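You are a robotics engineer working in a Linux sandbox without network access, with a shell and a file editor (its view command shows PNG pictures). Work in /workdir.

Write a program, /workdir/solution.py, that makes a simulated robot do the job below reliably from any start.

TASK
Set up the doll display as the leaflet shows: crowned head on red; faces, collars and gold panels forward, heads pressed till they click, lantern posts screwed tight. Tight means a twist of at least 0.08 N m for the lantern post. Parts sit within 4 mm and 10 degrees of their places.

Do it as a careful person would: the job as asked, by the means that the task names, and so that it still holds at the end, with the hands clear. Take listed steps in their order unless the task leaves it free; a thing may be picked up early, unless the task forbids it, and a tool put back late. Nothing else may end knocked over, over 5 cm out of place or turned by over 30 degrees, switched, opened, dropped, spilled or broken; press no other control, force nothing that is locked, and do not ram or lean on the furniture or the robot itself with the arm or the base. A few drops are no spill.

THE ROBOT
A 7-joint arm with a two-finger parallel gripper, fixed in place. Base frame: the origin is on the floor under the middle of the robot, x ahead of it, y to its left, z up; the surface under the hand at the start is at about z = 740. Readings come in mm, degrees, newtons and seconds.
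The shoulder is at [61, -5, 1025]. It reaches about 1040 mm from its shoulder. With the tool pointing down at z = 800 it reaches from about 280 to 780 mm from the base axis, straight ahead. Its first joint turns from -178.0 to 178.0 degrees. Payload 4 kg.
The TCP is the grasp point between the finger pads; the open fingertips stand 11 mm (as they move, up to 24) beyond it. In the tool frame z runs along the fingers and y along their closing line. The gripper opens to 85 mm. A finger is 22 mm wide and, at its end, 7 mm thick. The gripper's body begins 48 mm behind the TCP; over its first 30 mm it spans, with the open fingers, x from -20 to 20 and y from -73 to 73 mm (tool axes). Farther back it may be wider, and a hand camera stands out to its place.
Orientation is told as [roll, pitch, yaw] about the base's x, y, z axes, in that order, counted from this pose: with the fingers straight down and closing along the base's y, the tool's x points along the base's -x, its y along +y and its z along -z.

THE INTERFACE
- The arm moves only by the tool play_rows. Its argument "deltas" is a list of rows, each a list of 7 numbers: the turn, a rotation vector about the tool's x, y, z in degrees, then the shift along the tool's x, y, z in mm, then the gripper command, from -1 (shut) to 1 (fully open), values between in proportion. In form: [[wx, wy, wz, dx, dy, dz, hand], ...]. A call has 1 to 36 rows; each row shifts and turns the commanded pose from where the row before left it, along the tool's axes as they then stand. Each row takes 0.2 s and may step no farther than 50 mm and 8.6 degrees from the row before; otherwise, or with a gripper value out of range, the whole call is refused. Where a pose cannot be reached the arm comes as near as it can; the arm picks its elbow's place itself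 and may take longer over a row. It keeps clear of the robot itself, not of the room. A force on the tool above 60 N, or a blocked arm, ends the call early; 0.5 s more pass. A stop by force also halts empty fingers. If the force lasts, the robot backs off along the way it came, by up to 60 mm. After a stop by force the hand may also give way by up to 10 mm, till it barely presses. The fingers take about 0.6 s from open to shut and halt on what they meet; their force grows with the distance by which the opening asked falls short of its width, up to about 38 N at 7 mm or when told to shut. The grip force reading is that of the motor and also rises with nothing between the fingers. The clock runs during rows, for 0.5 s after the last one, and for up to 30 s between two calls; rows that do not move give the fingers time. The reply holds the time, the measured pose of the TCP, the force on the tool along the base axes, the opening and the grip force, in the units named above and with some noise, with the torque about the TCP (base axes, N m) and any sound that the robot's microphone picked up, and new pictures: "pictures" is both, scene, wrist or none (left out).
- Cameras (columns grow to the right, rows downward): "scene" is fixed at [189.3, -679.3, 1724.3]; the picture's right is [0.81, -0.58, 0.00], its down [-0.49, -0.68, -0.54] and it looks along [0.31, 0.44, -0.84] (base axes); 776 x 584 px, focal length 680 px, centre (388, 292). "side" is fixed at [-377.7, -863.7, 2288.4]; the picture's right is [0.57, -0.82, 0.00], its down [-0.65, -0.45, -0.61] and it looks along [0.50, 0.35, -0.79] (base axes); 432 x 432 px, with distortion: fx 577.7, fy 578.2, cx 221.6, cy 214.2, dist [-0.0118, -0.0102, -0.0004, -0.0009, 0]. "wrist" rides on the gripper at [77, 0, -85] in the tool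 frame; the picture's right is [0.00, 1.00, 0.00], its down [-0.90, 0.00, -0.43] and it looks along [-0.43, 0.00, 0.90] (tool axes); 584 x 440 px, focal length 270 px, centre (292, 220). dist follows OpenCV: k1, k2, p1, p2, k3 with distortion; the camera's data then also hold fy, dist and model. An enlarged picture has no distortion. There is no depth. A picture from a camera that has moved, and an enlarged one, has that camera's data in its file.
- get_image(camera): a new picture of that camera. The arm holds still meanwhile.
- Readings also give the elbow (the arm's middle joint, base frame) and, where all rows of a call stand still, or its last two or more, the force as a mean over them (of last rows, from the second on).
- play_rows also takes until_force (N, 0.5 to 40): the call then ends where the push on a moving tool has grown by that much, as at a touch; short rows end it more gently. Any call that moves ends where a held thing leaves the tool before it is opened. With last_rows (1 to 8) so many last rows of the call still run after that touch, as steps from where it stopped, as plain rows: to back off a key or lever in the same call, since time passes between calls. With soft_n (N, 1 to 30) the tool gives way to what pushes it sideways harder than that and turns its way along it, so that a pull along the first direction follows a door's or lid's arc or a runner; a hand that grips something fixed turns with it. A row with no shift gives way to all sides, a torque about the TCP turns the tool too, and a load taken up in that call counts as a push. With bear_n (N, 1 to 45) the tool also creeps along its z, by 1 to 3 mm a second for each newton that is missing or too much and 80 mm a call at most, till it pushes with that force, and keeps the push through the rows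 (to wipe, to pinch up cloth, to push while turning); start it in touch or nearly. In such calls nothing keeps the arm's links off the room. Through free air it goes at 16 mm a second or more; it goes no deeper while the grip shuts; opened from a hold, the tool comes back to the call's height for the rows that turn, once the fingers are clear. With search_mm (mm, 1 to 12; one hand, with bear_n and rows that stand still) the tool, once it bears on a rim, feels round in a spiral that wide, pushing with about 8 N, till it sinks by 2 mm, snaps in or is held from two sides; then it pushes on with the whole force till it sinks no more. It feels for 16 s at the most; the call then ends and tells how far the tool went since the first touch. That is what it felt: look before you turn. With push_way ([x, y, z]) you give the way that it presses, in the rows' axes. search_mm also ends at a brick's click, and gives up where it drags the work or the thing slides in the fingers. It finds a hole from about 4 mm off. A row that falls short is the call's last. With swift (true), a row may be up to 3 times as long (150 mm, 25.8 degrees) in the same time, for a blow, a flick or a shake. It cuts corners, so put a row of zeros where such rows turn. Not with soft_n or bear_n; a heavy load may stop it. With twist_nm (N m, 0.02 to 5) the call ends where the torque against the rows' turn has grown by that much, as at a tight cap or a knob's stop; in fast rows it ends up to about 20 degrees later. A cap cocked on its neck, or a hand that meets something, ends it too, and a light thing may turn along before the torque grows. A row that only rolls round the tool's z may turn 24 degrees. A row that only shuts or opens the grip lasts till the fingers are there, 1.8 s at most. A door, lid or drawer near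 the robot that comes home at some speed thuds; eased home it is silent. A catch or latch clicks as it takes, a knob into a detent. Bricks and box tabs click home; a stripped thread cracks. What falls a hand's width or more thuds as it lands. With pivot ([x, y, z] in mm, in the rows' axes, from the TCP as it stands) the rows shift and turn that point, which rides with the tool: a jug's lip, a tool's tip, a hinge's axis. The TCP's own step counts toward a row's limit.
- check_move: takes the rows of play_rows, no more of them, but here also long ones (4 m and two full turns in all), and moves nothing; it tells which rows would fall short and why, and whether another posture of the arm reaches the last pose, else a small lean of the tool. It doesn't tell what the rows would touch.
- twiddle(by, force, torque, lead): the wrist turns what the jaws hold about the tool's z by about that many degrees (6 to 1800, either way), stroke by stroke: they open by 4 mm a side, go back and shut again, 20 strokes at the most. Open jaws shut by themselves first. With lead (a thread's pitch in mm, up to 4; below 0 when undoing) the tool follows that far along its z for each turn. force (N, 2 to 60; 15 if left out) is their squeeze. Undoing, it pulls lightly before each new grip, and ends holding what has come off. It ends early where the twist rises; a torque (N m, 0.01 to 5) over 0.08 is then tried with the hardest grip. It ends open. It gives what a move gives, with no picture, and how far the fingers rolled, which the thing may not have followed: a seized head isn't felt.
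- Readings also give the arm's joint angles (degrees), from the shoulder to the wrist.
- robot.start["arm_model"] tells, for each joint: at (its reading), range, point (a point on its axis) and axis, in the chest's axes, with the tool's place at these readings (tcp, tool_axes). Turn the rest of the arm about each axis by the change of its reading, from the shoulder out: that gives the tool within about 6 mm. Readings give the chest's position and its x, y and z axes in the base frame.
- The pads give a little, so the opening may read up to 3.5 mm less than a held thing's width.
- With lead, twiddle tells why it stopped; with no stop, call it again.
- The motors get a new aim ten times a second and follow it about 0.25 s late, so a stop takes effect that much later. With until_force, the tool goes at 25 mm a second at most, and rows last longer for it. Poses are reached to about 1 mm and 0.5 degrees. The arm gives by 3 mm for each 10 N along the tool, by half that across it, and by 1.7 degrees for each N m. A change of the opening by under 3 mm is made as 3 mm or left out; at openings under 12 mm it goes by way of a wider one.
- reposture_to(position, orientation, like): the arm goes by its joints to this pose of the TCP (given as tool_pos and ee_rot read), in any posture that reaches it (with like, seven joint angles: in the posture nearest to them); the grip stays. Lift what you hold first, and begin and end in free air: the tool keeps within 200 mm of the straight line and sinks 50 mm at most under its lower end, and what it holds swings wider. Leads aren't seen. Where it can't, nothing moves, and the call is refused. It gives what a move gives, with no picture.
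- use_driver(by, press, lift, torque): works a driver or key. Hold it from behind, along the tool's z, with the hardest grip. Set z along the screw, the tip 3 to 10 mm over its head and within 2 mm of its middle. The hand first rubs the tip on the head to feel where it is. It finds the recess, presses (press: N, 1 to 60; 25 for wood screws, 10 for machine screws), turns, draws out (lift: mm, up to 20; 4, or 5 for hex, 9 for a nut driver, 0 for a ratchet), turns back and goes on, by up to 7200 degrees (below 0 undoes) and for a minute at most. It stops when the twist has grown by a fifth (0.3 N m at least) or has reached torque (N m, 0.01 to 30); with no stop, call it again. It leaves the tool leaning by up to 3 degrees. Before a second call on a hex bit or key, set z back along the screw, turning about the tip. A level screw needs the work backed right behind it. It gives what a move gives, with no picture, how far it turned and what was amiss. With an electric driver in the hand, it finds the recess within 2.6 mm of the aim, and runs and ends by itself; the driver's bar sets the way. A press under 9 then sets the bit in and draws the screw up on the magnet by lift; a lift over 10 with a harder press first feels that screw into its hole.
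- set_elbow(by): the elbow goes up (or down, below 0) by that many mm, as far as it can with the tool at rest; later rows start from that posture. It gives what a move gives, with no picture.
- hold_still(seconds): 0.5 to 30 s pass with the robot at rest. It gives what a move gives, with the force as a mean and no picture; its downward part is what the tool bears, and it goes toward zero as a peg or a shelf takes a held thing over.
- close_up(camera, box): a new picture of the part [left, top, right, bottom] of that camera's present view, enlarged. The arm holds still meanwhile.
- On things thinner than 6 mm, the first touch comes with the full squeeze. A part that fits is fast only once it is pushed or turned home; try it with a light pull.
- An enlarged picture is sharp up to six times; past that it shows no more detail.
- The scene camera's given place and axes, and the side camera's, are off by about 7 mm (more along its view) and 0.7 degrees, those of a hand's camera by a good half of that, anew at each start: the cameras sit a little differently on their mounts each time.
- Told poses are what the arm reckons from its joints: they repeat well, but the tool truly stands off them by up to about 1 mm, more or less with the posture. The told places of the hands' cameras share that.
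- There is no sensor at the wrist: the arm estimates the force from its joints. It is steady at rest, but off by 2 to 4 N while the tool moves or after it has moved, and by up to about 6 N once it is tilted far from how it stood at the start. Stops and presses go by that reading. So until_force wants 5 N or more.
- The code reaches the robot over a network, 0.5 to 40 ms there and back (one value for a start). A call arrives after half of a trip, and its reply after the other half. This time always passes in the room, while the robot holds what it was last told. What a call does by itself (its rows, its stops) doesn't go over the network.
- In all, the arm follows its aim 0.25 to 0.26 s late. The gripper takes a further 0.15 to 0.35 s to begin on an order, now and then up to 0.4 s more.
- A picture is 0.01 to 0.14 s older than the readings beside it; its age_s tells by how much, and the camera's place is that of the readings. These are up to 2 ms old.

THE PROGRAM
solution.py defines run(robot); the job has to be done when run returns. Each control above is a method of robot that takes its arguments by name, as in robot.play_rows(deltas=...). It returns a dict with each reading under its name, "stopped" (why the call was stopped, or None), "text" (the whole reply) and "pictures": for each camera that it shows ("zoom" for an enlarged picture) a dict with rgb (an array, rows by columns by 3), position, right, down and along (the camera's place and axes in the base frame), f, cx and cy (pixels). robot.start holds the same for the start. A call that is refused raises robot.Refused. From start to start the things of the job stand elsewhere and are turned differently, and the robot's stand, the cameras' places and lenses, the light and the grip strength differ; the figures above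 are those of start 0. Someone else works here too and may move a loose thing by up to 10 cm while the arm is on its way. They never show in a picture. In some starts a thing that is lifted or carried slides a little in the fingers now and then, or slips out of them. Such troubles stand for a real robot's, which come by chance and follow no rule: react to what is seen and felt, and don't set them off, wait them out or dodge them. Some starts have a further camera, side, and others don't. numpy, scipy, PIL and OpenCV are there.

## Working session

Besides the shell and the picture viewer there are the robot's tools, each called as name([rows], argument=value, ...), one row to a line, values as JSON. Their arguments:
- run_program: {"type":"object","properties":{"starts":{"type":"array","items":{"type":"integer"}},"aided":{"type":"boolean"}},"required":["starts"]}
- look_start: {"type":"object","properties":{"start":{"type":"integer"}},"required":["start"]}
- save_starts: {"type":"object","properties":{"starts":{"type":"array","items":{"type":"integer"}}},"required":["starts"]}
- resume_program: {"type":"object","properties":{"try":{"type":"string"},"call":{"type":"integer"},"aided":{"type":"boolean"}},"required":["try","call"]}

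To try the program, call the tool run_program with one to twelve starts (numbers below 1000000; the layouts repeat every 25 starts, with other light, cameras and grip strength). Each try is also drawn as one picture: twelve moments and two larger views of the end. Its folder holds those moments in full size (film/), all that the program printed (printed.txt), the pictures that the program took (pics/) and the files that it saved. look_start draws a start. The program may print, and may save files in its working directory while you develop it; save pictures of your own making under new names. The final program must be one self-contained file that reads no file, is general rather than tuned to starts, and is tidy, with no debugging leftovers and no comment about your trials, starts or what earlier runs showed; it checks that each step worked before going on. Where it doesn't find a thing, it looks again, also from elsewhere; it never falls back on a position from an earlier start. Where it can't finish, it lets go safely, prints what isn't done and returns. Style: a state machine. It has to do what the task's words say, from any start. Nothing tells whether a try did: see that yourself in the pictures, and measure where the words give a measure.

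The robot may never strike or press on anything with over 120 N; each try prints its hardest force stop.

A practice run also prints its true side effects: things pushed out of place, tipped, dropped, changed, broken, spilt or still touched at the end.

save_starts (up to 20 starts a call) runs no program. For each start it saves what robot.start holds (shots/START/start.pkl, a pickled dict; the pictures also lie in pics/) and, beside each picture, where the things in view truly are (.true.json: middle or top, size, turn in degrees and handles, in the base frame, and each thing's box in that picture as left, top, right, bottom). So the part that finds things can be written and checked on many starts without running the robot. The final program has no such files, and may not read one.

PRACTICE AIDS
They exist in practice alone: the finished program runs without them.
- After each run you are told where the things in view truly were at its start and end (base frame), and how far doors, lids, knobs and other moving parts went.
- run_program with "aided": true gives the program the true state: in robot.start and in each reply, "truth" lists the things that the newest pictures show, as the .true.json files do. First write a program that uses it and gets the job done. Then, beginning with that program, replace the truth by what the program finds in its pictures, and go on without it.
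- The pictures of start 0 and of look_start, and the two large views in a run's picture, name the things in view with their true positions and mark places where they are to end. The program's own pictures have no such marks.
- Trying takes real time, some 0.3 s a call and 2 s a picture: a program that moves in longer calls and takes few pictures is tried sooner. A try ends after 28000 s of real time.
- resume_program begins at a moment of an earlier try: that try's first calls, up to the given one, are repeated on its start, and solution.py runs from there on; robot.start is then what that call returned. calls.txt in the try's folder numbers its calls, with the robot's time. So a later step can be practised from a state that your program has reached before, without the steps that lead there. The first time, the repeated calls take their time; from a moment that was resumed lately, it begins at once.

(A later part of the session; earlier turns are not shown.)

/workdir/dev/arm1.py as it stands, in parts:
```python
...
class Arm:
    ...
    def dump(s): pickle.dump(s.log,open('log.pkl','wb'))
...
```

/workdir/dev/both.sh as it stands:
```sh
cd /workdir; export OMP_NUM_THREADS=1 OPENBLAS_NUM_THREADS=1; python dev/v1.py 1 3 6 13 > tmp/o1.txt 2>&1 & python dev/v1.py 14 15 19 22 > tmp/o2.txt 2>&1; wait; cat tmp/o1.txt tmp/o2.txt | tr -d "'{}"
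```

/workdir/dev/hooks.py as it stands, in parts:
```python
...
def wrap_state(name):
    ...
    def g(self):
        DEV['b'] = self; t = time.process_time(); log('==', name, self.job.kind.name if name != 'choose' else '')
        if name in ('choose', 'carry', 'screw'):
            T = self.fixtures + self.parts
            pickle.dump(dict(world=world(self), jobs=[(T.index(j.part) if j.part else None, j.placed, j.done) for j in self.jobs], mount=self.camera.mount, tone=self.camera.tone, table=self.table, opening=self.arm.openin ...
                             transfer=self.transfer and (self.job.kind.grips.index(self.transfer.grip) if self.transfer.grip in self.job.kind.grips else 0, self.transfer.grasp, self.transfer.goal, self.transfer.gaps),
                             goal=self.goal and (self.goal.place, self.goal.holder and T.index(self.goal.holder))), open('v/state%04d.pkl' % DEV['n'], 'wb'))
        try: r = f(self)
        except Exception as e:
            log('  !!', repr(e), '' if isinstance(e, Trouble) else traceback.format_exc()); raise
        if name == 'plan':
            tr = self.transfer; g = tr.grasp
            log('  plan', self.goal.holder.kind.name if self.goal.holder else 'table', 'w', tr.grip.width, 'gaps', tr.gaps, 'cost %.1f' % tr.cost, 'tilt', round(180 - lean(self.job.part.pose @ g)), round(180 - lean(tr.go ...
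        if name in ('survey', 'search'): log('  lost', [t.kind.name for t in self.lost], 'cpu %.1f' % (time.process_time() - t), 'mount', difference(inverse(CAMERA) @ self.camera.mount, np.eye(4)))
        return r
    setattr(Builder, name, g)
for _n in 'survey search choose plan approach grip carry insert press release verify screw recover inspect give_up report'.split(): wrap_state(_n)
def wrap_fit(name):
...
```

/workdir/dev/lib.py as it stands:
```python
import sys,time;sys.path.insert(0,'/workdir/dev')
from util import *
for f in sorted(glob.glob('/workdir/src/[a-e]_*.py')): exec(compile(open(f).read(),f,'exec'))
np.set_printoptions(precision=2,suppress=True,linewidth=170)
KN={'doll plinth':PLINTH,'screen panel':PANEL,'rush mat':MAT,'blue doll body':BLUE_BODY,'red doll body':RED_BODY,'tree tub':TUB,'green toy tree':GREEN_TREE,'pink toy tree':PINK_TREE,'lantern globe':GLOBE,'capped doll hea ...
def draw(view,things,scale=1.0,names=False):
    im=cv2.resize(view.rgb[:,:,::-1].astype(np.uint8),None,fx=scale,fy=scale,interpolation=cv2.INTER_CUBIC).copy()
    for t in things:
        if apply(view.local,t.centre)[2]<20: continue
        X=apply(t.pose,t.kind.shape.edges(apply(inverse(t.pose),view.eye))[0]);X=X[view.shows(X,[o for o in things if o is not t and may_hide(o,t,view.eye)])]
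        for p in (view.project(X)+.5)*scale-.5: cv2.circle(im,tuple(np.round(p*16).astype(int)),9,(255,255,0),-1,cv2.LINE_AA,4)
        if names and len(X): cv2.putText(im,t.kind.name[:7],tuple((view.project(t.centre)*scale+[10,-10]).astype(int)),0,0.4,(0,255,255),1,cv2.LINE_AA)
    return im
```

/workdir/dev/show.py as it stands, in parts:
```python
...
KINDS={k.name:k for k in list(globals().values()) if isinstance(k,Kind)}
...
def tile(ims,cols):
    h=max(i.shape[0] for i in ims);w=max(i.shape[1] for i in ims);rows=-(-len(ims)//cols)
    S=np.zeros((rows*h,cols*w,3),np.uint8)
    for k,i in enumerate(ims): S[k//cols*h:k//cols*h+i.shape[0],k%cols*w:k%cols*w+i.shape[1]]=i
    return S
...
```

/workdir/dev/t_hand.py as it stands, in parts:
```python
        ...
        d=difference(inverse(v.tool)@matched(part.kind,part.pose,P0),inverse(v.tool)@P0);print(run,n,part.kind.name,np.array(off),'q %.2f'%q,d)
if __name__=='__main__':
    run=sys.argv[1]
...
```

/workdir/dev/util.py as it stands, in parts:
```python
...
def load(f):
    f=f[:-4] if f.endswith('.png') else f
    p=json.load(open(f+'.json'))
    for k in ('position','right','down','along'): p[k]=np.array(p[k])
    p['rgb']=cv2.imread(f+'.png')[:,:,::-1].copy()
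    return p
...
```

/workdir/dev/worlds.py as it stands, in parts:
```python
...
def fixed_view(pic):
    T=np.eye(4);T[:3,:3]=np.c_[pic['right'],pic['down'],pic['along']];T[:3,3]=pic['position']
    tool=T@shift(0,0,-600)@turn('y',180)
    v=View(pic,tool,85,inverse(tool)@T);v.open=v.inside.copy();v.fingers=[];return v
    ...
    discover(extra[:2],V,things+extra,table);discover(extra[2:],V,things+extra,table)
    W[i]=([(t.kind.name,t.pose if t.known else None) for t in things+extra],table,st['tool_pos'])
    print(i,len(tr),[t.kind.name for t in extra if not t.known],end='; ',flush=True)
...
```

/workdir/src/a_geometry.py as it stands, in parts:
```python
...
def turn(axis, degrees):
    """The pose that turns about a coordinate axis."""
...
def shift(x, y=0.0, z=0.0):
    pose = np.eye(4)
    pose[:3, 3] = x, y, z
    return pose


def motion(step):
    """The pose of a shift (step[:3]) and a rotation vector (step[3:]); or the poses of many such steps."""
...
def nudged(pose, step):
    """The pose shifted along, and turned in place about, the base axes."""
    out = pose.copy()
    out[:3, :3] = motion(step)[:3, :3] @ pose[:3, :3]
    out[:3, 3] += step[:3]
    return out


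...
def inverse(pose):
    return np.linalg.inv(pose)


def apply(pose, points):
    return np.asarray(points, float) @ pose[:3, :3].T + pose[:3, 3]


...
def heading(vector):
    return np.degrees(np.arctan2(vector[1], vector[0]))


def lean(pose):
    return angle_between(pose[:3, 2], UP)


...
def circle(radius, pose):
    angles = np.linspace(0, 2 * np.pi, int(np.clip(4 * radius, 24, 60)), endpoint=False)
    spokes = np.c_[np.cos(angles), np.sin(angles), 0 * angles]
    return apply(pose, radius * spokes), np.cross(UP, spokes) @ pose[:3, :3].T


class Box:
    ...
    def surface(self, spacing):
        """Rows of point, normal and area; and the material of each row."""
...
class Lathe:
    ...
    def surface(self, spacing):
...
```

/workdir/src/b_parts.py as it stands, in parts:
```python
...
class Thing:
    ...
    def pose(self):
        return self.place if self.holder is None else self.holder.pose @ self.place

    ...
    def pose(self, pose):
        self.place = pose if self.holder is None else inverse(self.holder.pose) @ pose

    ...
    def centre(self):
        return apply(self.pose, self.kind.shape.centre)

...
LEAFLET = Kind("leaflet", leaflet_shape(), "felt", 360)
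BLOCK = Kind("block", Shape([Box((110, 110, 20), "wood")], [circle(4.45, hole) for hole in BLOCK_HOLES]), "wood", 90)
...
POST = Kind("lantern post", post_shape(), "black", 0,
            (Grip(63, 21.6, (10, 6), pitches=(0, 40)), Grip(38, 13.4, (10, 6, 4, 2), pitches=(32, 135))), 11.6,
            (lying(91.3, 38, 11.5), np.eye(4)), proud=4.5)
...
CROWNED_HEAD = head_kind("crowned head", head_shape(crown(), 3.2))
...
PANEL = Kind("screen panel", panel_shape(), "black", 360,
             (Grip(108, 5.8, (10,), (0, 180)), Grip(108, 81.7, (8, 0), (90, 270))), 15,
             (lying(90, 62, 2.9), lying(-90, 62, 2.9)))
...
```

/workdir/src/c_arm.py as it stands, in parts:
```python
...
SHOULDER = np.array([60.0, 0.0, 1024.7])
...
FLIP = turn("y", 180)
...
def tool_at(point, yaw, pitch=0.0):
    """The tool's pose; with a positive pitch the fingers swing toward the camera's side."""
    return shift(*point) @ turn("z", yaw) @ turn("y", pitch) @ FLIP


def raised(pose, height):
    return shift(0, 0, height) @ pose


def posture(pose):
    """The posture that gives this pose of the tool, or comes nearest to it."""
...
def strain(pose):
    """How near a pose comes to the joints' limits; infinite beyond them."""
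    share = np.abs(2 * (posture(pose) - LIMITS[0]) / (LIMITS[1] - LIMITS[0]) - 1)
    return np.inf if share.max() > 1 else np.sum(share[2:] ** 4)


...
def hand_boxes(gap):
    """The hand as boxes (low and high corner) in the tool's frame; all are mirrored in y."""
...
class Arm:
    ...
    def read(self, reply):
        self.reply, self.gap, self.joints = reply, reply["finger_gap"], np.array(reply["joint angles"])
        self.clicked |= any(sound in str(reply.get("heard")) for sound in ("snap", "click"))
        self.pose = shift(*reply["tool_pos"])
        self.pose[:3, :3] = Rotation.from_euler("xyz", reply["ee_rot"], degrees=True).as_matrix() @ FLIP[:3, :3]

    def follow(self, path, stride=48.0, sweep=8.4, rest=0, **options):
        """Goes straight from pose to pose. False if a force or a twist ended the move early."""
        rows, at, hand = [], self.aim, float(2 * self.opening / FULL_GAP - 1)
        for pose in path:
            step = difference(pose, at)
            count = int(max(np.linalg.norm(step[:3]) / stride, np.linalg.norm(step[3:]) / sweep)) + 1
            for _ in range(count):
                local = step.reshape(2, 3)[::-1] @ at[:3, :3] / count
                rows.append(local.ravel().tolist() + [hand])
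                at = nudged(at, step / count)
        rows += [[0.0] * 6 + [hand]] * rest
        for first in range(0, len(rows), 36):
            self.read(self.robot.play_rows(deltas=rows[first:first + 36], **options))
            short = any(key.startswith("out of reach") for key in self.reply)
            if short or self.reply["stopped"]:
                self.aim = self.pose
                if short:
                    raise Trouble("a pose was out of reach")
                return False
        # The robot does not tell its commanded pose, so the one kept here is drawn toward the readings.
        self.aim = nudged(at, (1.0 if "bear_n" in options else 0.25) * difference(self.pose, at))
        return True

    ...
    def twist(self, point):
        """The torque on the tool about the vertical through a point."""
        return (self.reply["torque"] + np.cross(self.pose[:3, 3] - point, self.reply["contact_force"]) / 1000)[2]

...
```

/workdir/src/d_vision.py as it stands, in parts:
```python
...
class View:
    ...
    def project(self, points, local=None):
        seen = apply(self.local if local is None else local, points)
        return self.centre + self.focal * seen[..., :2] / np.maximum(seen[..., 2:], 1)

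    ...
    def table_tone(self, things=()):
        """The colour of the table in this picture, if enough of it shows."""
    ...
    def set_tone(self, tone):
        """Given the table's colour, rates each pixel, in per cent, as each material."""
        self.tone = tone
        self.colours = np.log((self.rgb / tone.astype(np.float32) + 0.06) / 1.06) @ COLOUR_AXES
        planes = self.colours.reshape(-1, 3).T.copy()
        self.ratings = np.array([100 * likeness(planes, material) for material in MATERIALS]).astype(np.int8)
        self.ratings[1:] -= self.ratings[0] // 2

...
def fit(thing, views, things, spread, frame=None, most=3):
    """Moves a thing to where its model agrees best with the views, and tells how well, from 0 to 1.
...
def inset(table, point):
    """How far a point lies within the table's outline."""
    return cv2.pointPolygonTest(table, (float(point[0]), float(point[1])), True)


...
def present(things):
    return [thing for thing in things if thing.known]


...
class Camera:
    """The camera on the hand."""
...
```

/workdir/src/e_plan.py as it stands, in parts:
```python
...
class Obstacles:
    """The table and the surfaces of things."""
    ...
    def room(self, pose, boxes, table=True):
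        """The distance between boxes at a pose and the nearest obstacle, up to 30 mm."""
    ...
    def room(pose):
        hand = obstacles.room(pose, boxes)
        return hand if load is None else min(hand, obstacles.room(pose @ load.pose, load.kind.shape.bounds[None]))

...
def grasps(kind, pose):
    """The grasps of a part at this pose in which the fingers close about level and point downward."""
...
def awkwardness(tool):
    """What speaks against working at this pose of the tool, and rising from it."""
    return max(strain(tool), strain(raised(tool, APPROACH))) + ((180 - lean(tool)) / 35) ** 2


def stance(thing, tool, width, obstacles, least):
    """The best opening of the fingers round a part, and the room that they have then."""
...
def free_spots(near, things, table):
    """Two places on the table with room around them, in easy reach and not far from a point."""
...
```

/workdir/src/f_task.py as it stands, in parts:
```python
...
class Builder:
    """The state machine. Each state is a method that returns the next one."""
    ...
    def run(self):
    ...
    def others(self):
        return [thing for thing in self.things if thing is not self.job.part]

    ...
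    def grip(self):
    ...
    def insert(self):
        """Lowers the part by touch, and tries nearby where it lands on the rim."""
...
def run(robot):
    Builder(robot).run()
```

View /tmp/s.png

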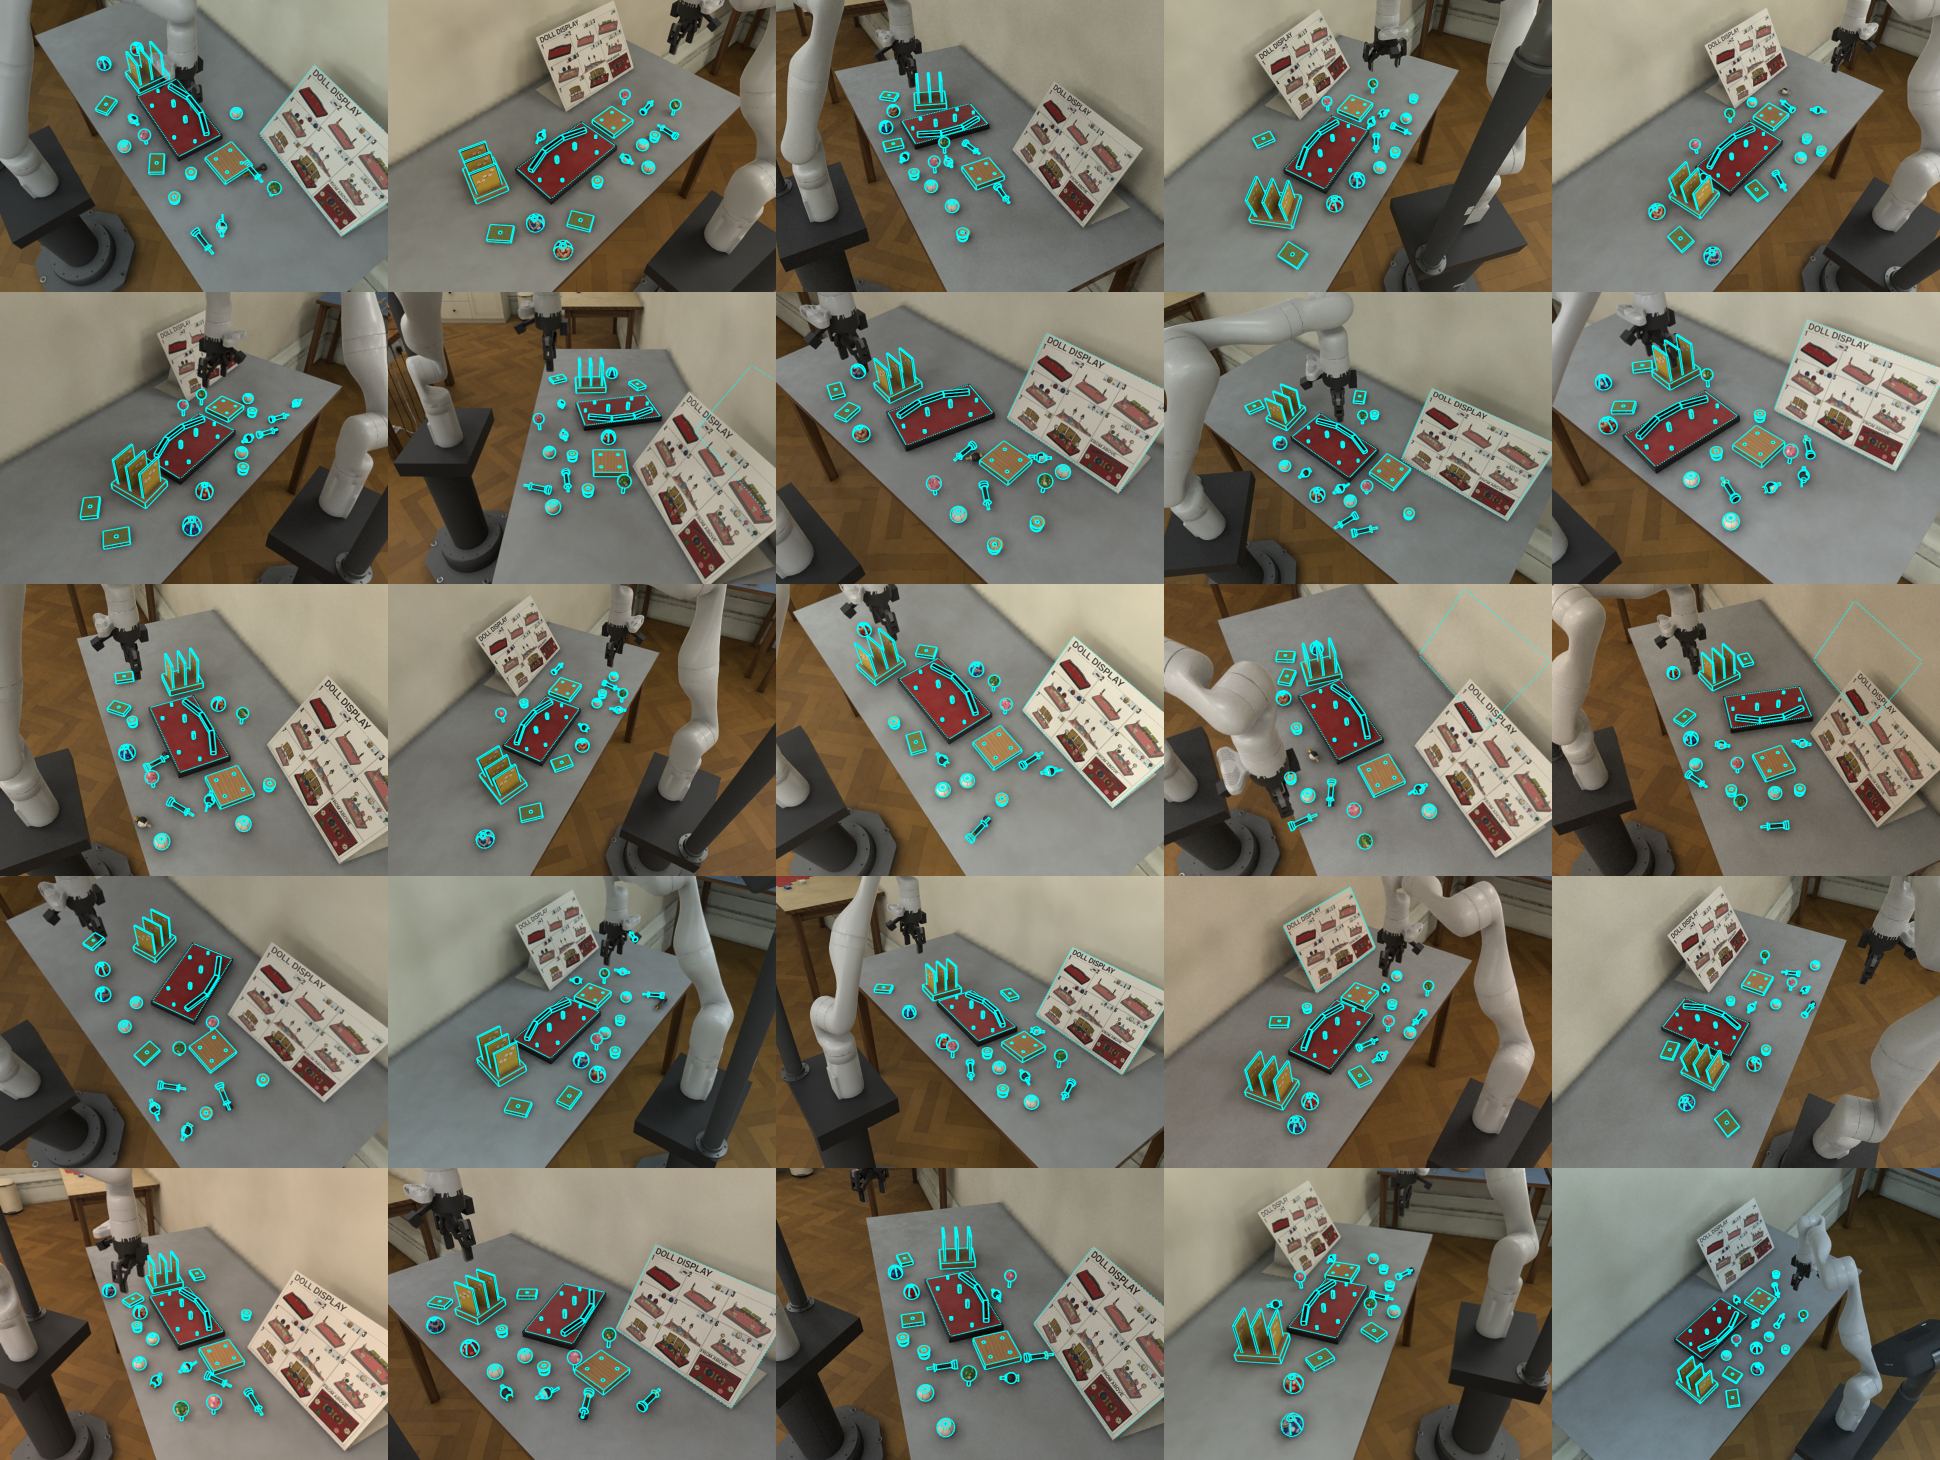

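```bash
cd /workdir/dev && cat > /tmp/t.py <<'EOF'
import sys;sys.path.insert(0,'/workdir/dev')
from show import *
R={}
for i in (1,3,6,13,14,15,19,22):
    R[i]=pickle.load(open(f'/workdir/tmp/w{i}.pkl','rb'))[0]
for f in sorted(glob.glob('/workdir/runs/02[1-9]_start*/v')):
    i=int(f.split('start')[1].split('/')[0])%25;S=pickle.load(open(sorted(glob.glob(f+'/state*'))[0],'rb'));w=S['world']
    if all(p is not None for _,p,_ in w): R[i]=[(k,p if h is None else w[h][1]@p) for k,p,h in w]
pickle.dump(R,open('/workdir/tmp/real.pkl','wb'))
W=pickle.load(open('/workdir/tmp/worlds0.pkl','rb'))
for i in sorted(R):
    d=dict(R[i]);L=d['leaflet'];b=d['block'];rect=cv2.minAreaRect(W[i][1])
    print(i,len(R[i]),L[:2,3],round(heading(L[:,0])),'block in leaflet',(inverse(L)@b)[:2,3],'robot',inverse(L)[:2,3],np.round(rect[2]))
EOF
python /tmp/t.py
```

```text
0 21 [ 736.68 -455.71] -96 block in leaflet [-160.47 -160.05] robot [-376.61 -780.09] 0.0
1 21 [ 764.72 -256.7 ] -90 block in leaflet [-125.57 -170.4 ] robot [-251.49 -766.45] 0.0
3 21 [768.08 319.22] -43 block in leaflet [ -42.77 -172.96] robot [-340.27 -758.99] 45.0
6 21 [ 781.01 -341.61] -73 block in leaflet [-242.66  -68.89] robot [-556.92 -645.38] 90.0
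13 20 [ 811.32 -386.09] -87 block in leaflet [-164.14 -159.1 ] robot [-423.3  -792.55] 1.0
14 21 [ 835.15 -314.69] -90 block in leaflet [-136.02 -190.15] robot [-321.23 -832.66] 90.0
15 21 [ 740.08 -414.92] -86 block in leaflet [-145.29 -136.64] robot [-460.45 -712.65] 0.0
19 21 [ 722.42 -592.11] -89 block in leaflet [ -64.68 -176.25] robot [-605.93 -710.86] 90.0
22 21 [826.68 314.91] -44 block in leaflet [-136.01 -159.64] robot [-379.   -799.33] 45.0
23 21 [ 779.23 -289.38] -91 block in leaflet [-108.35 -136.73] robot [-272.69 -785.23] 90.0
```

```bash
cd /workdir/dev && cat > worlds2.py <<'EOF'
from show import *
exec(open('worlds.py').read().split('W={}')[0])
W=pickle.load(open('/workdir/tmp/worlds0.pkl','rb'));R=pickle.load(open('/workdir/tmp/real.pkl','rb'));out={};ims=[]
for i in range(25):
    w,table,tp=W[i];st=pickle.load(open(f'/workdir/shots/{i}/start.pkl','rb'));v=fixed_view(st['pictures']['scene']);v.set_tone(v.table_tone() if v.table_tone() is not None else np.full(3,128.))
    T=[Thing(KINDS[k],p) for k,p in (R[i] if i in R and len(R[i])==21 else w)]
    if not (i in R and len(R[i])==21):
        L=[t for t in T if t.kind is LEAFLET][0];b=[t for t in T if t.kind is BLOCK][0];best=(0,None)
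        yaw0=-45 if b.pose[1,3]>100 else -90
        for yaw in (yaw0-15,yaw0,yaw0+15,yaw0+30):
            for dx in (40,140,240):
                L.place=shift(*b.pose[:2,3],740)@turn('z',yaw)@shift(dx,150);q=fit(L,[v],[],(50,40,0,0,0,10));q=fit(L,[v],[],(12,12,6,0,0,2))
                if q>best[0]: best=(q,L.pose)
        L.place=best[1];print(i,round(best[0],2),end='; ')
        for t in T:
            if t.kind in (CROWNED_HEAD,POST) and (not t.known or min(np.linalg.norm(t.centre-o.centre) for o in present(T) if o is not t)<40):
                if t.kind is POST and [o for o in T if o.kind is POST][0] is t: continue
                t.place=None;t.place=shift(*free_spots(b.centre,present(T),table)[0])@turn('z',37*i)@t.kind.rests[0];print('re',t.kind.name,end=' ')
        ims.append(cv2.resize(draw(v,[L]*1,1),None,fx=.3,fy=.3,interpolation=cv2.INTER_AREA));P=v.project(apply(L.pose,LEAFLET.shape.marks[0][0]))*.3;cv2.polylines(ims[-1],[P.astype(np.int32)],True,(0,0,255),1)
    out[i]=([(t.kind.name,t.pose) for t in T],table,tp)
pickle.dump(out,open('/workdir/tmp/worlds.pkl','wb'));cv2.imwrite('/tmp/s.png',tile(ims,6))
EOF
time python worlds2.py
```

```text
2 0.64; 4 0.65; 5 0.41; 7 0.65; re crowned head 8 0.68; 9 0.64; 10 0.62; 11 0.62; 12 0.66; 13 0.66; 16 0.55; 17 0.67; 18 0.65; 20 0.64; 21 0.65; 24 0.67; 
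real	0m16.131s
user	0m19.973s
sys	0m0.160s
```

```bash
cd /workdir/dev && cat > dry.py <<'EOF'
"""dry.py [seed] layouts... : the state machine on a kinematic robot with perfect sight. seed>0 scatters the loose parts anew"""
import os;os.environ['OMP_NUM_THREADS']=os.environ['OPENBLAS_NUM_THREADS']='1'
import sys,glob,pickle,time,traceback
for f in sorted(glob.glob('/workdir/src/[a-f]_*.py')): exec(compile(open(f).read(),f,'exec'))
np.set_printoptions(precision=1,suppress=True,linewidth=170)
KINDS={k.name:k for k in list(globals().values()) if isinstance(k,Kind)}
WORLDS=pickle.load(open('/workdir/tmp/worlds.pkl','rb'));RNG=np.random.default_rng(0);VERBOSE=os.environ.get('V')
class Fake:
    class Refused(Exception): pass
    def __init__(s):
        s.T=tool_at((540,0,1110),180,20);s.gap=85;s.clock=0;s.rolled=0;s.least=(99,'');s.start=s.rep()
    def rep(s,**k):
        return {'clock':s.clock,'tool_pos':list(s.T[:3,3]),'ee_rot':list(Rotation.from_matrix((s.T@FLIP)[:3,:3]).as_euler('xyz',degrees=True)),'contact_force':[0,0,0],'torque':[0,0,0.3*(s.gap<25 and s.rolled>2*1500)],'finger_gap':s.gap,'joint angles':list(np.insert(posture(s.T),2,0)),'stopped':None,**k}
    def play_rows(s,deltas,until_force=None,**k):
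        b=s.b;s.clock+=.5;others=Obstacles([t for t in b.things if t is not b.job.part])
        for d in deltas:
            assert np.linalg.norm(d[3:6])<=50 and (np.linalg.norm(d[:3])<=8.6 or (np.abs(d[:2]).max()<1e-3 and abs(d[2])<=24)),d
            T=s.T@motion(np.r_[d[3:6],d[:3]]);q=posture(T);s.clock+=.2
            if q[2]<3 or q[2]>147 or q[4]>119 or abs(q[5])>178: return s.rep(**{'out of reach':1})
            s.T=T;s.gap=(d[6]+1)*42.5
            if s.gap<1: s.gap=POST.grips[0].width if b.state=='screw' else b.transfer.grip.width
            s.rolled=(s.rolled+np.linalg.norm(d[:3]))*(b.state=='screw')
            s.least=min(s.least,(round(float(others.room(T,hand_boxes(s.gap))),1),b.state+' '+b.job.kind.name))
            if until_force and b.holding:
                h=(T@b.job.part.place)[2,3]-b.goal.pose[2,3]-b.job.kind.proud*(b.goal.holder is b.plinth and until_force<15)
                if h<0: s.T=raised(T,-h);return s.rep(stopped='force',heard='snap' if until_force>15 else None)
        return s.rep()
    def set_elbow(s,by): return s.rep()
    def reposture_to(s,position,orientation,like=None): s.T=shift(*position);s.T[:3,:3]=Rotation.from_euler('xyz',orientation,degrees=True).as_matrix()@FLIP[:3,:3];return s.rep()
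def jiggle(t,s): t.pose=t.pose if t.holder is not None and not isinstance(t.holder,Arm) else nudged(t.pose,RNG.normal(size=6)*s)
def fit(*a,**k): return 0.8
def fit_held(part,*a): jiggle(part,[.4,.4,.4,.5,.5,.3]);return .8
Camera.wide=Camera.zoom=lambda *a:None
Builder.look_round=lambda s:None
Builder.refresh=lambda s,t,v:t and jiggle(t,[.3,.3,0,0,0,.1])
Builder.identify=lambda s,t,v:jiggle(t,[.5,.5,0,0,0,.3])
Builder.is_seated=lambda *a:True
def wrap_state(name):
    f=getattr(Builder,name)
    def g(self):
        self.state=name
        try: r=f(self)
        except Exception as e:
            self.notes.append('!%s %s: %s'%(name,self.job.kind.name,e))
            if not isinstance(e,Trouble): traceback.print_exc()
            if not hasattr(self,'first'): self.first=1;pickle.dump((dump(self),name),open('/workdir/tmp/fail%d.pkl'%self.layout,'wb'))
            raise
        if name=='plan':
            tr=self.transfer;t=[round(180-lean(p@tr.grasp)) for p in (self.job.part.pose,tr.goal)]
            if VERBOSE: print(self.job.kind.name,self.goal.holder and self.goal.holder.kind.name,t,'cost %.1f'%tr.cost,tr.gaps)
        if name=='release' and self.goal.holder is not self.plinth: self.notes.append('park %s %s'%(self.job.kind.name[-5:],self.goal.holder.kind.name if self.goal.holder else round(lean(self.goal.pose))))
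        return r
    setattr(Builder,name,g)
for n in 'choose plan approach grip carry insert press release verify screw recover inspect give_up'.split(): wrap_state(n)
def dump(b):
    T=b.fixtures+b.parts
    return dict(world=[(t.kind.name,t.pose) for t in T],part=b.job.part and T.index(b.job.part),seat=b.job.seat,aim=b.arm.aim,gap=b.arm.gap,table=b.table,holding=b.holding,transfer=b.transfer and (b.transfer.grasp,b.transfer.goal,b.transfer.gaps))
def build(i,seed=0):
    w,table,_=WORLDS[i];r=Fake();b=r.b=Builder(r);b.table,b.set_up,b.notes,b.layout=table,True,[],i;b.survey=b.choose;w=list(w);rng=np.random.default_rng(seed*100+i)
    for t in b.fixtures+b.parts:
        if t.kind is not PANEL: k=[n for n,_ in w].index(t.kind.name);t.place=w.pop(k)[1]
    for t in b.parts if seed else ():
        if t.kind is not PANEL:
            P=t.place;others=KDTree(Obstacles([o for o in b.things if o is not t]).points[:,:2])
            for _ in range(30):
                t.place=nudged(P,[*rng.uniform(-60,60,2),0,0,0,rng.uniform(-180,180)]);pts=apply(t.place,t.kind.shape.hull)
                if others.query(Obstacles([t]).points[:,:2])[0].min()>15 and inset(table,t.centre)>40 and 270<np.linalg.norm((t.centre-SHOULDER)[:2])<800: break
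            else: t.place=P
    return b
if __name__=='__main__':
    seed=int(sys.argv[1]);print_=print
    for i in map(int,sys.argv[2:]):
        b=build(i,seed);t0=time.process_time();print=print_ if VERBOSE else lambda *a,**k:None
        b.run();print=print_;notes=[n if (c:=b.notes.count(n))==1 else '%s x%d'%(n,c) for n in dict.fromkeys(b.notes)]
        print(i,'ok' if all(j.done for j in b.jobs) else 'FAIL','sim %d cpu %d'%(b.arm.robot.clock,time.process_time()-t0),'least',*b.arm.robot.least,'|','; '.join(notes),flush=True)
EOF
cat > all.sh <<'EOF'
cd /workdir/dev; (python dry.py ${1:-0} $(seq 0 2 24) > /tmp/d0.txt 2>&1 & python dry.py ${1:-0} $(seq 1 2 23) > /tmp/d1.txt 2>&1; wait); cat /tmp/d0.txt /tmp/d1.txt | sort -n | cut -c1-220
EOF
time bash all.sh
```

```text
0 FAIL sim 37 cpu 6 least 3.6 insert tub | !plan lantern post: there is no room to grasp it x10
1 ok sim 421 cpu 16 least 1.6 grip lantern globe | park  head 90
2 FAIL sim 194 cpu 12 least 2.5 grip lantern post | !approach lantern post: there is no free way x10
3 ok sim 431 cpu 19 least 1.5 grip crowned head | park  post 91
4 FAIL sim 305 cpu 12 least 1.5 insert mat | park  post 91; !carry red body: there is no free way; !plan crowned head: there is no room to grasp it x10
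5 ok sim 408 cpu 16 least 1.3 insert blue body | 
6 FAIL sim 342 cpu 27 least 1.5 insert mat | park  post 91; !plan blue body: there is no room to grasp it x10
7 FAIL sim 524 cpu 25 least 1.6 grip lantern globe | park  post 91; park  head block x2; !carry screen panel: there is no free way x10
8 ok sim 445 cpu 17 least 1.2 insert red body | park  head 90 x2
9 FAIL sim 37 cpu 5 least 4.3 insert tub | !plan lantern post: there is no room to grasp it x10
10 FAIL sim 276 cpu 18 least 1.3 insert mat | park  post 91; !plan capped head: there is no room to grasp it x10
11 ok sim 450 cpu 22 least 1.1 insert mat | park  post 91; park  head 90
12 ok sim 446 cpu 26 least 1.4 insert capped head | park  post 91; park  head 90
13 FAIL sim 284 cpu 10 least 1.3 insert mat | !plan crowned head: there is no room to grasp it x10
14 FAIL sim 297 cpu 10 least 1.7 grip lantern post | !plan mat: there is no room to grasp it x10
15 FAIL sim 194 cpu 9 least 1.9 insert tub | !approach lantern post: there is no free way x10
16 FAIL sim 36 cpu 3 least 2.5 insert tub | !plan lantern post: there is no room to grasp it x10
17 ok sim 414 cpu 16 least 1.6 grip lantern post | 
18 FAIL sim 397 cpu 30 least 1.4 insert mat | park  post 91; !carry screen panel: there is no free way x10
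19 FAIL sim 38 cpu 3 least 3.2 insert tub | !plan lantern post: there is no room to grasp it x10
20 ok sim 470 cpu 53 least 1.4 insert mat | park  post 91 x2
21 FAIL sim 217 cpu 27 least 2.3 insert tub | park  post 91; !approach lantern post: there is no free way x10
22 ok sim 480 cpu 38 least 1.1 insert lantern post | park  post 91 x2; park  head 90 x2
23 FAIL sim 535 cpu 34 least 1.1 insert mat | park  post 91; park panel rack x10
24 FAIL sim 470 cpu 19 least 0.9 insert capped head | park  post 91; park  head block; !plan crowned head: there is no room to grasp it x10
real	4m42.156s
user	8m5.098s
sys	0m0.326s
```

```bash
cd /workdir/dev && cat > why.py <<'EOF'
from dry import *
def load(i):
    D,state=pickle.load(open('/workdir/tmp/fail%d.pkl'%i,'rb'));T=[Thing(KINDS[k],p) for k,p in D['world']];part=T[D['part']]
    return D,state,T,part,[t for t in T if t is not part]
def topview(T,centre,tools=(),half=150,px=300):
    im=np.full((px,px,3),150,np.uint8);s=px/2/half;P=[]
    for t in T:
        p,_,_,m=t.kind.shape.surface(2.0 if t.kind.shape.radius<100 else 4.0);P.append(np.c_[apply(t.pose,p),[hash(x)%7 for x in m]])
    P=np.vstack(P);P=P[np.argsort(P[:,2])];to=lambda p:(np.array([-(p[...,1]-centre[1]),-(p[...,0]-centre[0])]).T*s+px/2).astype(np.int32)
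    for q,p in zip(to(P),P):
        if 0<=q.min() and q.max()<px: cv2.circle(im,tuple(q),2,[int(c) for c in cv2.applyColorMap(np.uint8([[np.clip((p[2]-740)*2,0,255)]]),cv2.COLORMAP_TURBO)[0,0]],-1)
    for tool,gap in tools:
        for lo,hi in hand_boxes(gap):
            for sd in (1,-1):
                C=np.array(list(itertools.product(*zip(lo,hi))))*[1,sd,1];cv2.polylines(im,[cv2.convexHull(to(apply(tool,C)))],True,(255,255,255),1)
    cv2.arrowedLine(im,(25,25),tuple((25+(to(SHOULDER)-px/2)/np.linalg.norm(to(SHOULDER)-px/2)*22).astype(int)),(0,0,0),2);return im
if __name__=='__main__':
    from show import tile
    ims=[]
    for i in map(int,sys.argv[1:]):
        D,state,T,part,others=load(i);O=Obstacles(others);seat=T[0].pose@D['seat']
        if state=='plan':
            pick=[(g,G) for g,G in grasps(part.kind,part.pose) if np.isfinite(awkwardness(part.pose@G))]
            rooms=[max(stance(part,part.pose@G@shift(0,0,d-g.depths[0]),g.width,O,-5)[1] for d in g.depths) for g,G in pick[::max(1,len(pick)//40)]]
            place=[(g,G) for g,G in grasps(part.kind,seat) if np.isfinite(awkwardness(seat@G))]
            r2=[max(stance(Thing(part.kind,seat),seat@G@shift(0,0,d-g.depths[0]),g.width,O,-5)[1] for d in g.depths) for g,G in place[::max(1,len(place)//40)]]
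            print(i,part.kind.name,'r %.0f'%np.linalg.norm((part.centre-SHOULDER)[:2]),'pick',len(pick),np.sort(rooms)[::-1][:4],'seat r %.0f'%np.linalg.norm((seat[:3,3]-SHOULDER)[:2]),len(place),np.sort(r2)[::-1][:4])
            ims.append(topview(T,part.centre))
        else:
            print(i,state,part.kind.name,'aim',D['aim'][:3,3],posture(D['aim']),'gap',D['gap'],'room',[round(float(Obstacles(others if D['holding'] else T).room(raised(D['aim'],h),hand_boxes(35))),1) for h in range(0,101,20)],[strain(raised(D['aim'],h))<99 for h in range(0,101,20)])
            ims.append(topview(T,D['aim'][:3,3],[(D['aim'],35)],250))
        cv2.putText(ims[-1],'%d %s'%(i,part.kind.name),(60,20),0,.5,(0,0,0),1,cv2.LINE_AA)
    cv2.imwrite('/tmp/s.png',tile(ims,5))
EOF
python why.py 0 9 16 19 10 13 24 14 6 2 15 21 7 18 2>&1 | sed 's/np.True_/1/g; s/np.False_/0/g'
```

```text
0 lantern post r 682 pick 14 [-0.72 -0.72 -1.   -1.  ] seat r 513 318 [12.21 12.21 12.21 12.21]
9 lantern post r 740 pick 10 [-1. -1. -1. -1.] seat r 360 276 [12.21 12.21 12.21 12.21]
16 lantern post r 1002 pick 0 [] seat r 549 306 [12.21 12.21 12.21 12.21]
19 lantern post r 751 pick 0 [] seat r 730 155 [12.21 12.21 12.21 12.21]
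10 capped head r 484 pick 30 [-1. -1. -1. -1.] seat r 528 287 [11.1 11.1 11.1 11.1]
13 crowned head r 1032 pick 0 [] seat r 564 275 [11.1 11.1 11.1 11.1]
24 crowned head r 760 pick 9 [-1. -1. -1. -1.] seat r 707 147 [11.1 11.1 11.1 11.1]
14 mat r 811 pick 16 [ 1.13 -0.86 -1.   -1.  ] seat r 716 23 [7.7  7.7  7.59 7.31]
6 blue body r 814 pick 65 [ 0.89 -0.52 -0.52 -0.52] seat r 699 184 [11.06 11.05 11.05 11.05]
2 approach lantern post aim [727.05 253.27 843.87] [ 25.1   69.53  24.69  10.01  85.13 -86.73] gap 32.6 room [7.7, 11.3, 14.9, 30.0, 30.0, 30.0] [1, 1, False, False, False, False]
15 approach lantern post aim [833.11  45.97 842.11] [ 14.44  73.48  22.78  29.54  76.31 -78.6 ] gap 32.6 room [7.9, 8.8, 14.7, 26.5, 30.0, 30.0] [1, 1, False, False, False, False]
21 approach lantern post aim [875.71 108.06 841.11] [ 19.14  75.98  21.04  35.14  68.11 -71.67] gap 32.6 room [7.7, 8.2, 14.7, 23.4, 30.0, 30.0] [1, False, False, False, False, False]
7 carry screen panel aim [592.1  340.21 921.99] [35.33 55.18 41.42  5.6  88.4  47.97] gap 5.8 room [30.0, 30.0, 30.0, 30.0, 30.0, 30.0] [1, 1, 1, 1, 1, False]
18 carry screen panel aim [695.05 264.64 922.11] [  22.62   62.72   24.72    0.     92.56 -103.79] gap 5.8 room [29.9, 30.0, 30.0, 30.0, 30.0, 30.0] [1, False, False, False, False, False]
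```

View /tmp/s.png

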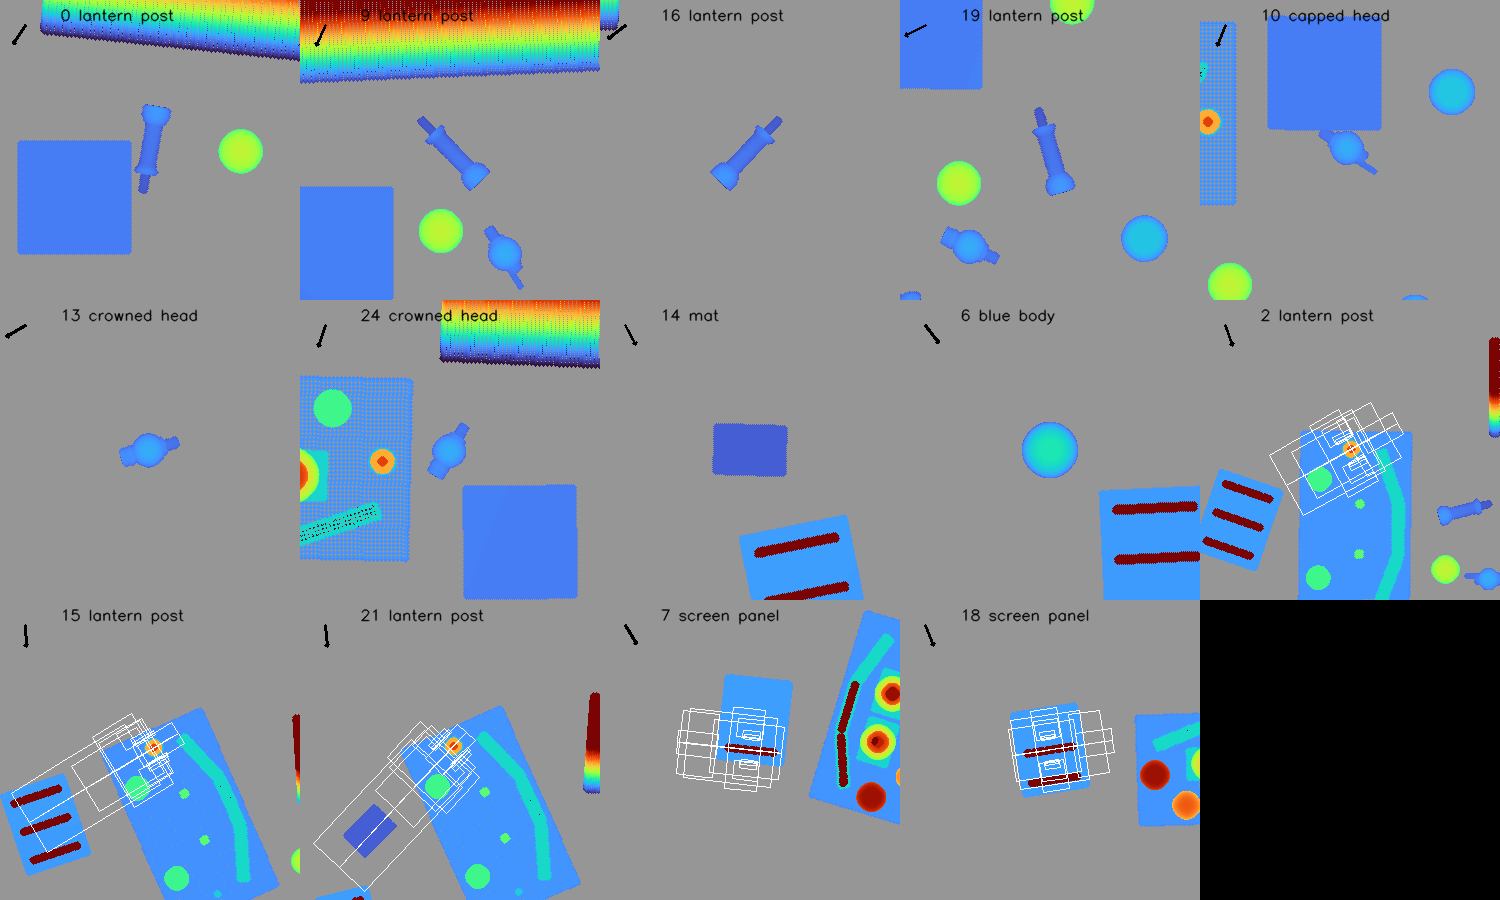

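```bash
cd /workdir/dev && cat > /tmp/t.py <<'EOF'
import sys;sys.path.insert(0,'/workdir/dev')
from why import *
for i in (14,6):
    D,state,T,part,others=load(i);O=Obstacles(others);R=[]
    for g,G in grasps(part.kind,part.pose):
        for d in g.depths:
            t=part.pose@G@shift(0,0,d-g.depths[0]);q=posture(t)
            if q[2]>10 and q[4]<115:
                B=hand_boxes(min(85,g.width+7));R.append((min(O.room(t,B),9),g.width,d,180-lean(t),q,[round(float(O.room(t,B[k:k+1],False))) for k in range(8)],O.room(t,B[:2])))
    for r in sorted(R,key=lambda r:-r[0])[:7]: print(i,'%.1f w%.0f d%.0f tilt %.0f'%r[:4],*r[4:6],'%.1f'%r[6])
EOF
python /tmp/t.py; ls /workdir/runs/006_start0/pics | head -40 | tr '\n' ' '
```

```text
14 3.0 w48 d-2 tilt 37 [ 13.9  86.4  11.  -37.4  74.7  81.9] [30, 30, 14, 9, 28, 30, 30, 24] 3.0
14 3.0 w48 d-2 tilt 37 [ 13.9  86.4  11.  -37.4  74.7 -98.1] [30, 30, 14, 9, 30, 30, 30, 24] 3.0
14 1.6 w48 d-2 tilt 45 [ 11.4  85.   19.5 -46.9  70.5  91.2] [30, 30, 12, 5, 22, 30, 29, 24] 1.6
14 1.4 w48 d0 tilt 37 [ 14.   86.7  10.3 -37.4  74.8  81.7] [30, 30, 14, 8, 26, 30, 30, 24] 1.4
14 1.4 w48 d0 tilt 37 [ 14.   86.7  10.3 -37.4  74.8 -98.3] [30, 30, 14, 8, 30, 30, 30, 24] 1.4
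14 1.3 w48 d-2 tilt 45 [ 11.4  85.   19.5 -46.9  70.5 -88.8] [30, 30, 12, 5, 22, 30, 30, 24] 1.6
14 0.3 w48 d-2 tilt 52 [  9.2  86.4  22.4 -55.9  70.2  98.9] [30, 28, 10, 1, 20, 30, 29, 24] 0.3
6 1.9 w52 d7 tilt 53 [ 56.8  90.   13.6  54.4  73.4 -94.6] [27, 21, 5, 4, 30, 30, 30, 30] 1.9
6 1.7 w52 d7 tilt 60 [ 58.7  93.   13.   62.6  74.6 -99.8] [27, 21, 5, 4, 30, 30, 30, 30] 1.7
6 1.1 w52 d10 tilt 22 [ 43.9  75.7  28.8  15.5  58.  -42.6] [30, 28, 21, 1, 8, 30, 30, 5] 2.0
6 0.2 w52 d10 tilt 60 [ 58.5  93.5  12.1  62.5  74.6 -99.4] [27, 21, 3, 2, 30, 30, 30, 30] 0.2
6 0.1 w52 d10 tilt 53 [ 56.6  90.5  12.7  54.4  73.4 -94.2] [27, 21, 3, 3, 30, 30, 30, 30] 0.1
6 -0.4 w52 d7 tilt 22 [ 43.9  75.2  29.3  15.5  58.  -42.7] [30, 28, 21, 0, 8, 30, 30, 5] 4.7
6 -0.6 w52 d10 tilt 30 [ 48.1  77.2  28.7  28.6  59.4 -67.2] [19, 14, 4, -1, 27, 30, 25, 16] 1.2
000_scene.json 000_scene.png 000_side.json 000_side.png 000_wrist.json 000_wrist.png 004_wrist.json 004_wrist.png 005_zoom.json 005_zoom.png 009_wrist.json 009_wrist.png 010_zoom.json 010_zoom.png 014_wrist.json 014_wrist.png 015_zoom.json 015_zoom.png 019_wrist.json 019_wrist.png 020_zoom.json 020_zoom.png 024_wrist.json 024_wrist.png 025_zoom.json 025_zoom.png 029_wrist.json 029_wrist.png 030_zoom.json 030_zoom.png 034_wrist.json 034_wrist.png 035_zoom.json 035_zoom.png 038_wrist.json 038_wrist.png 039_zoom.json 039_zoom.png 043_zoom.json 043_zoom.png 
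```

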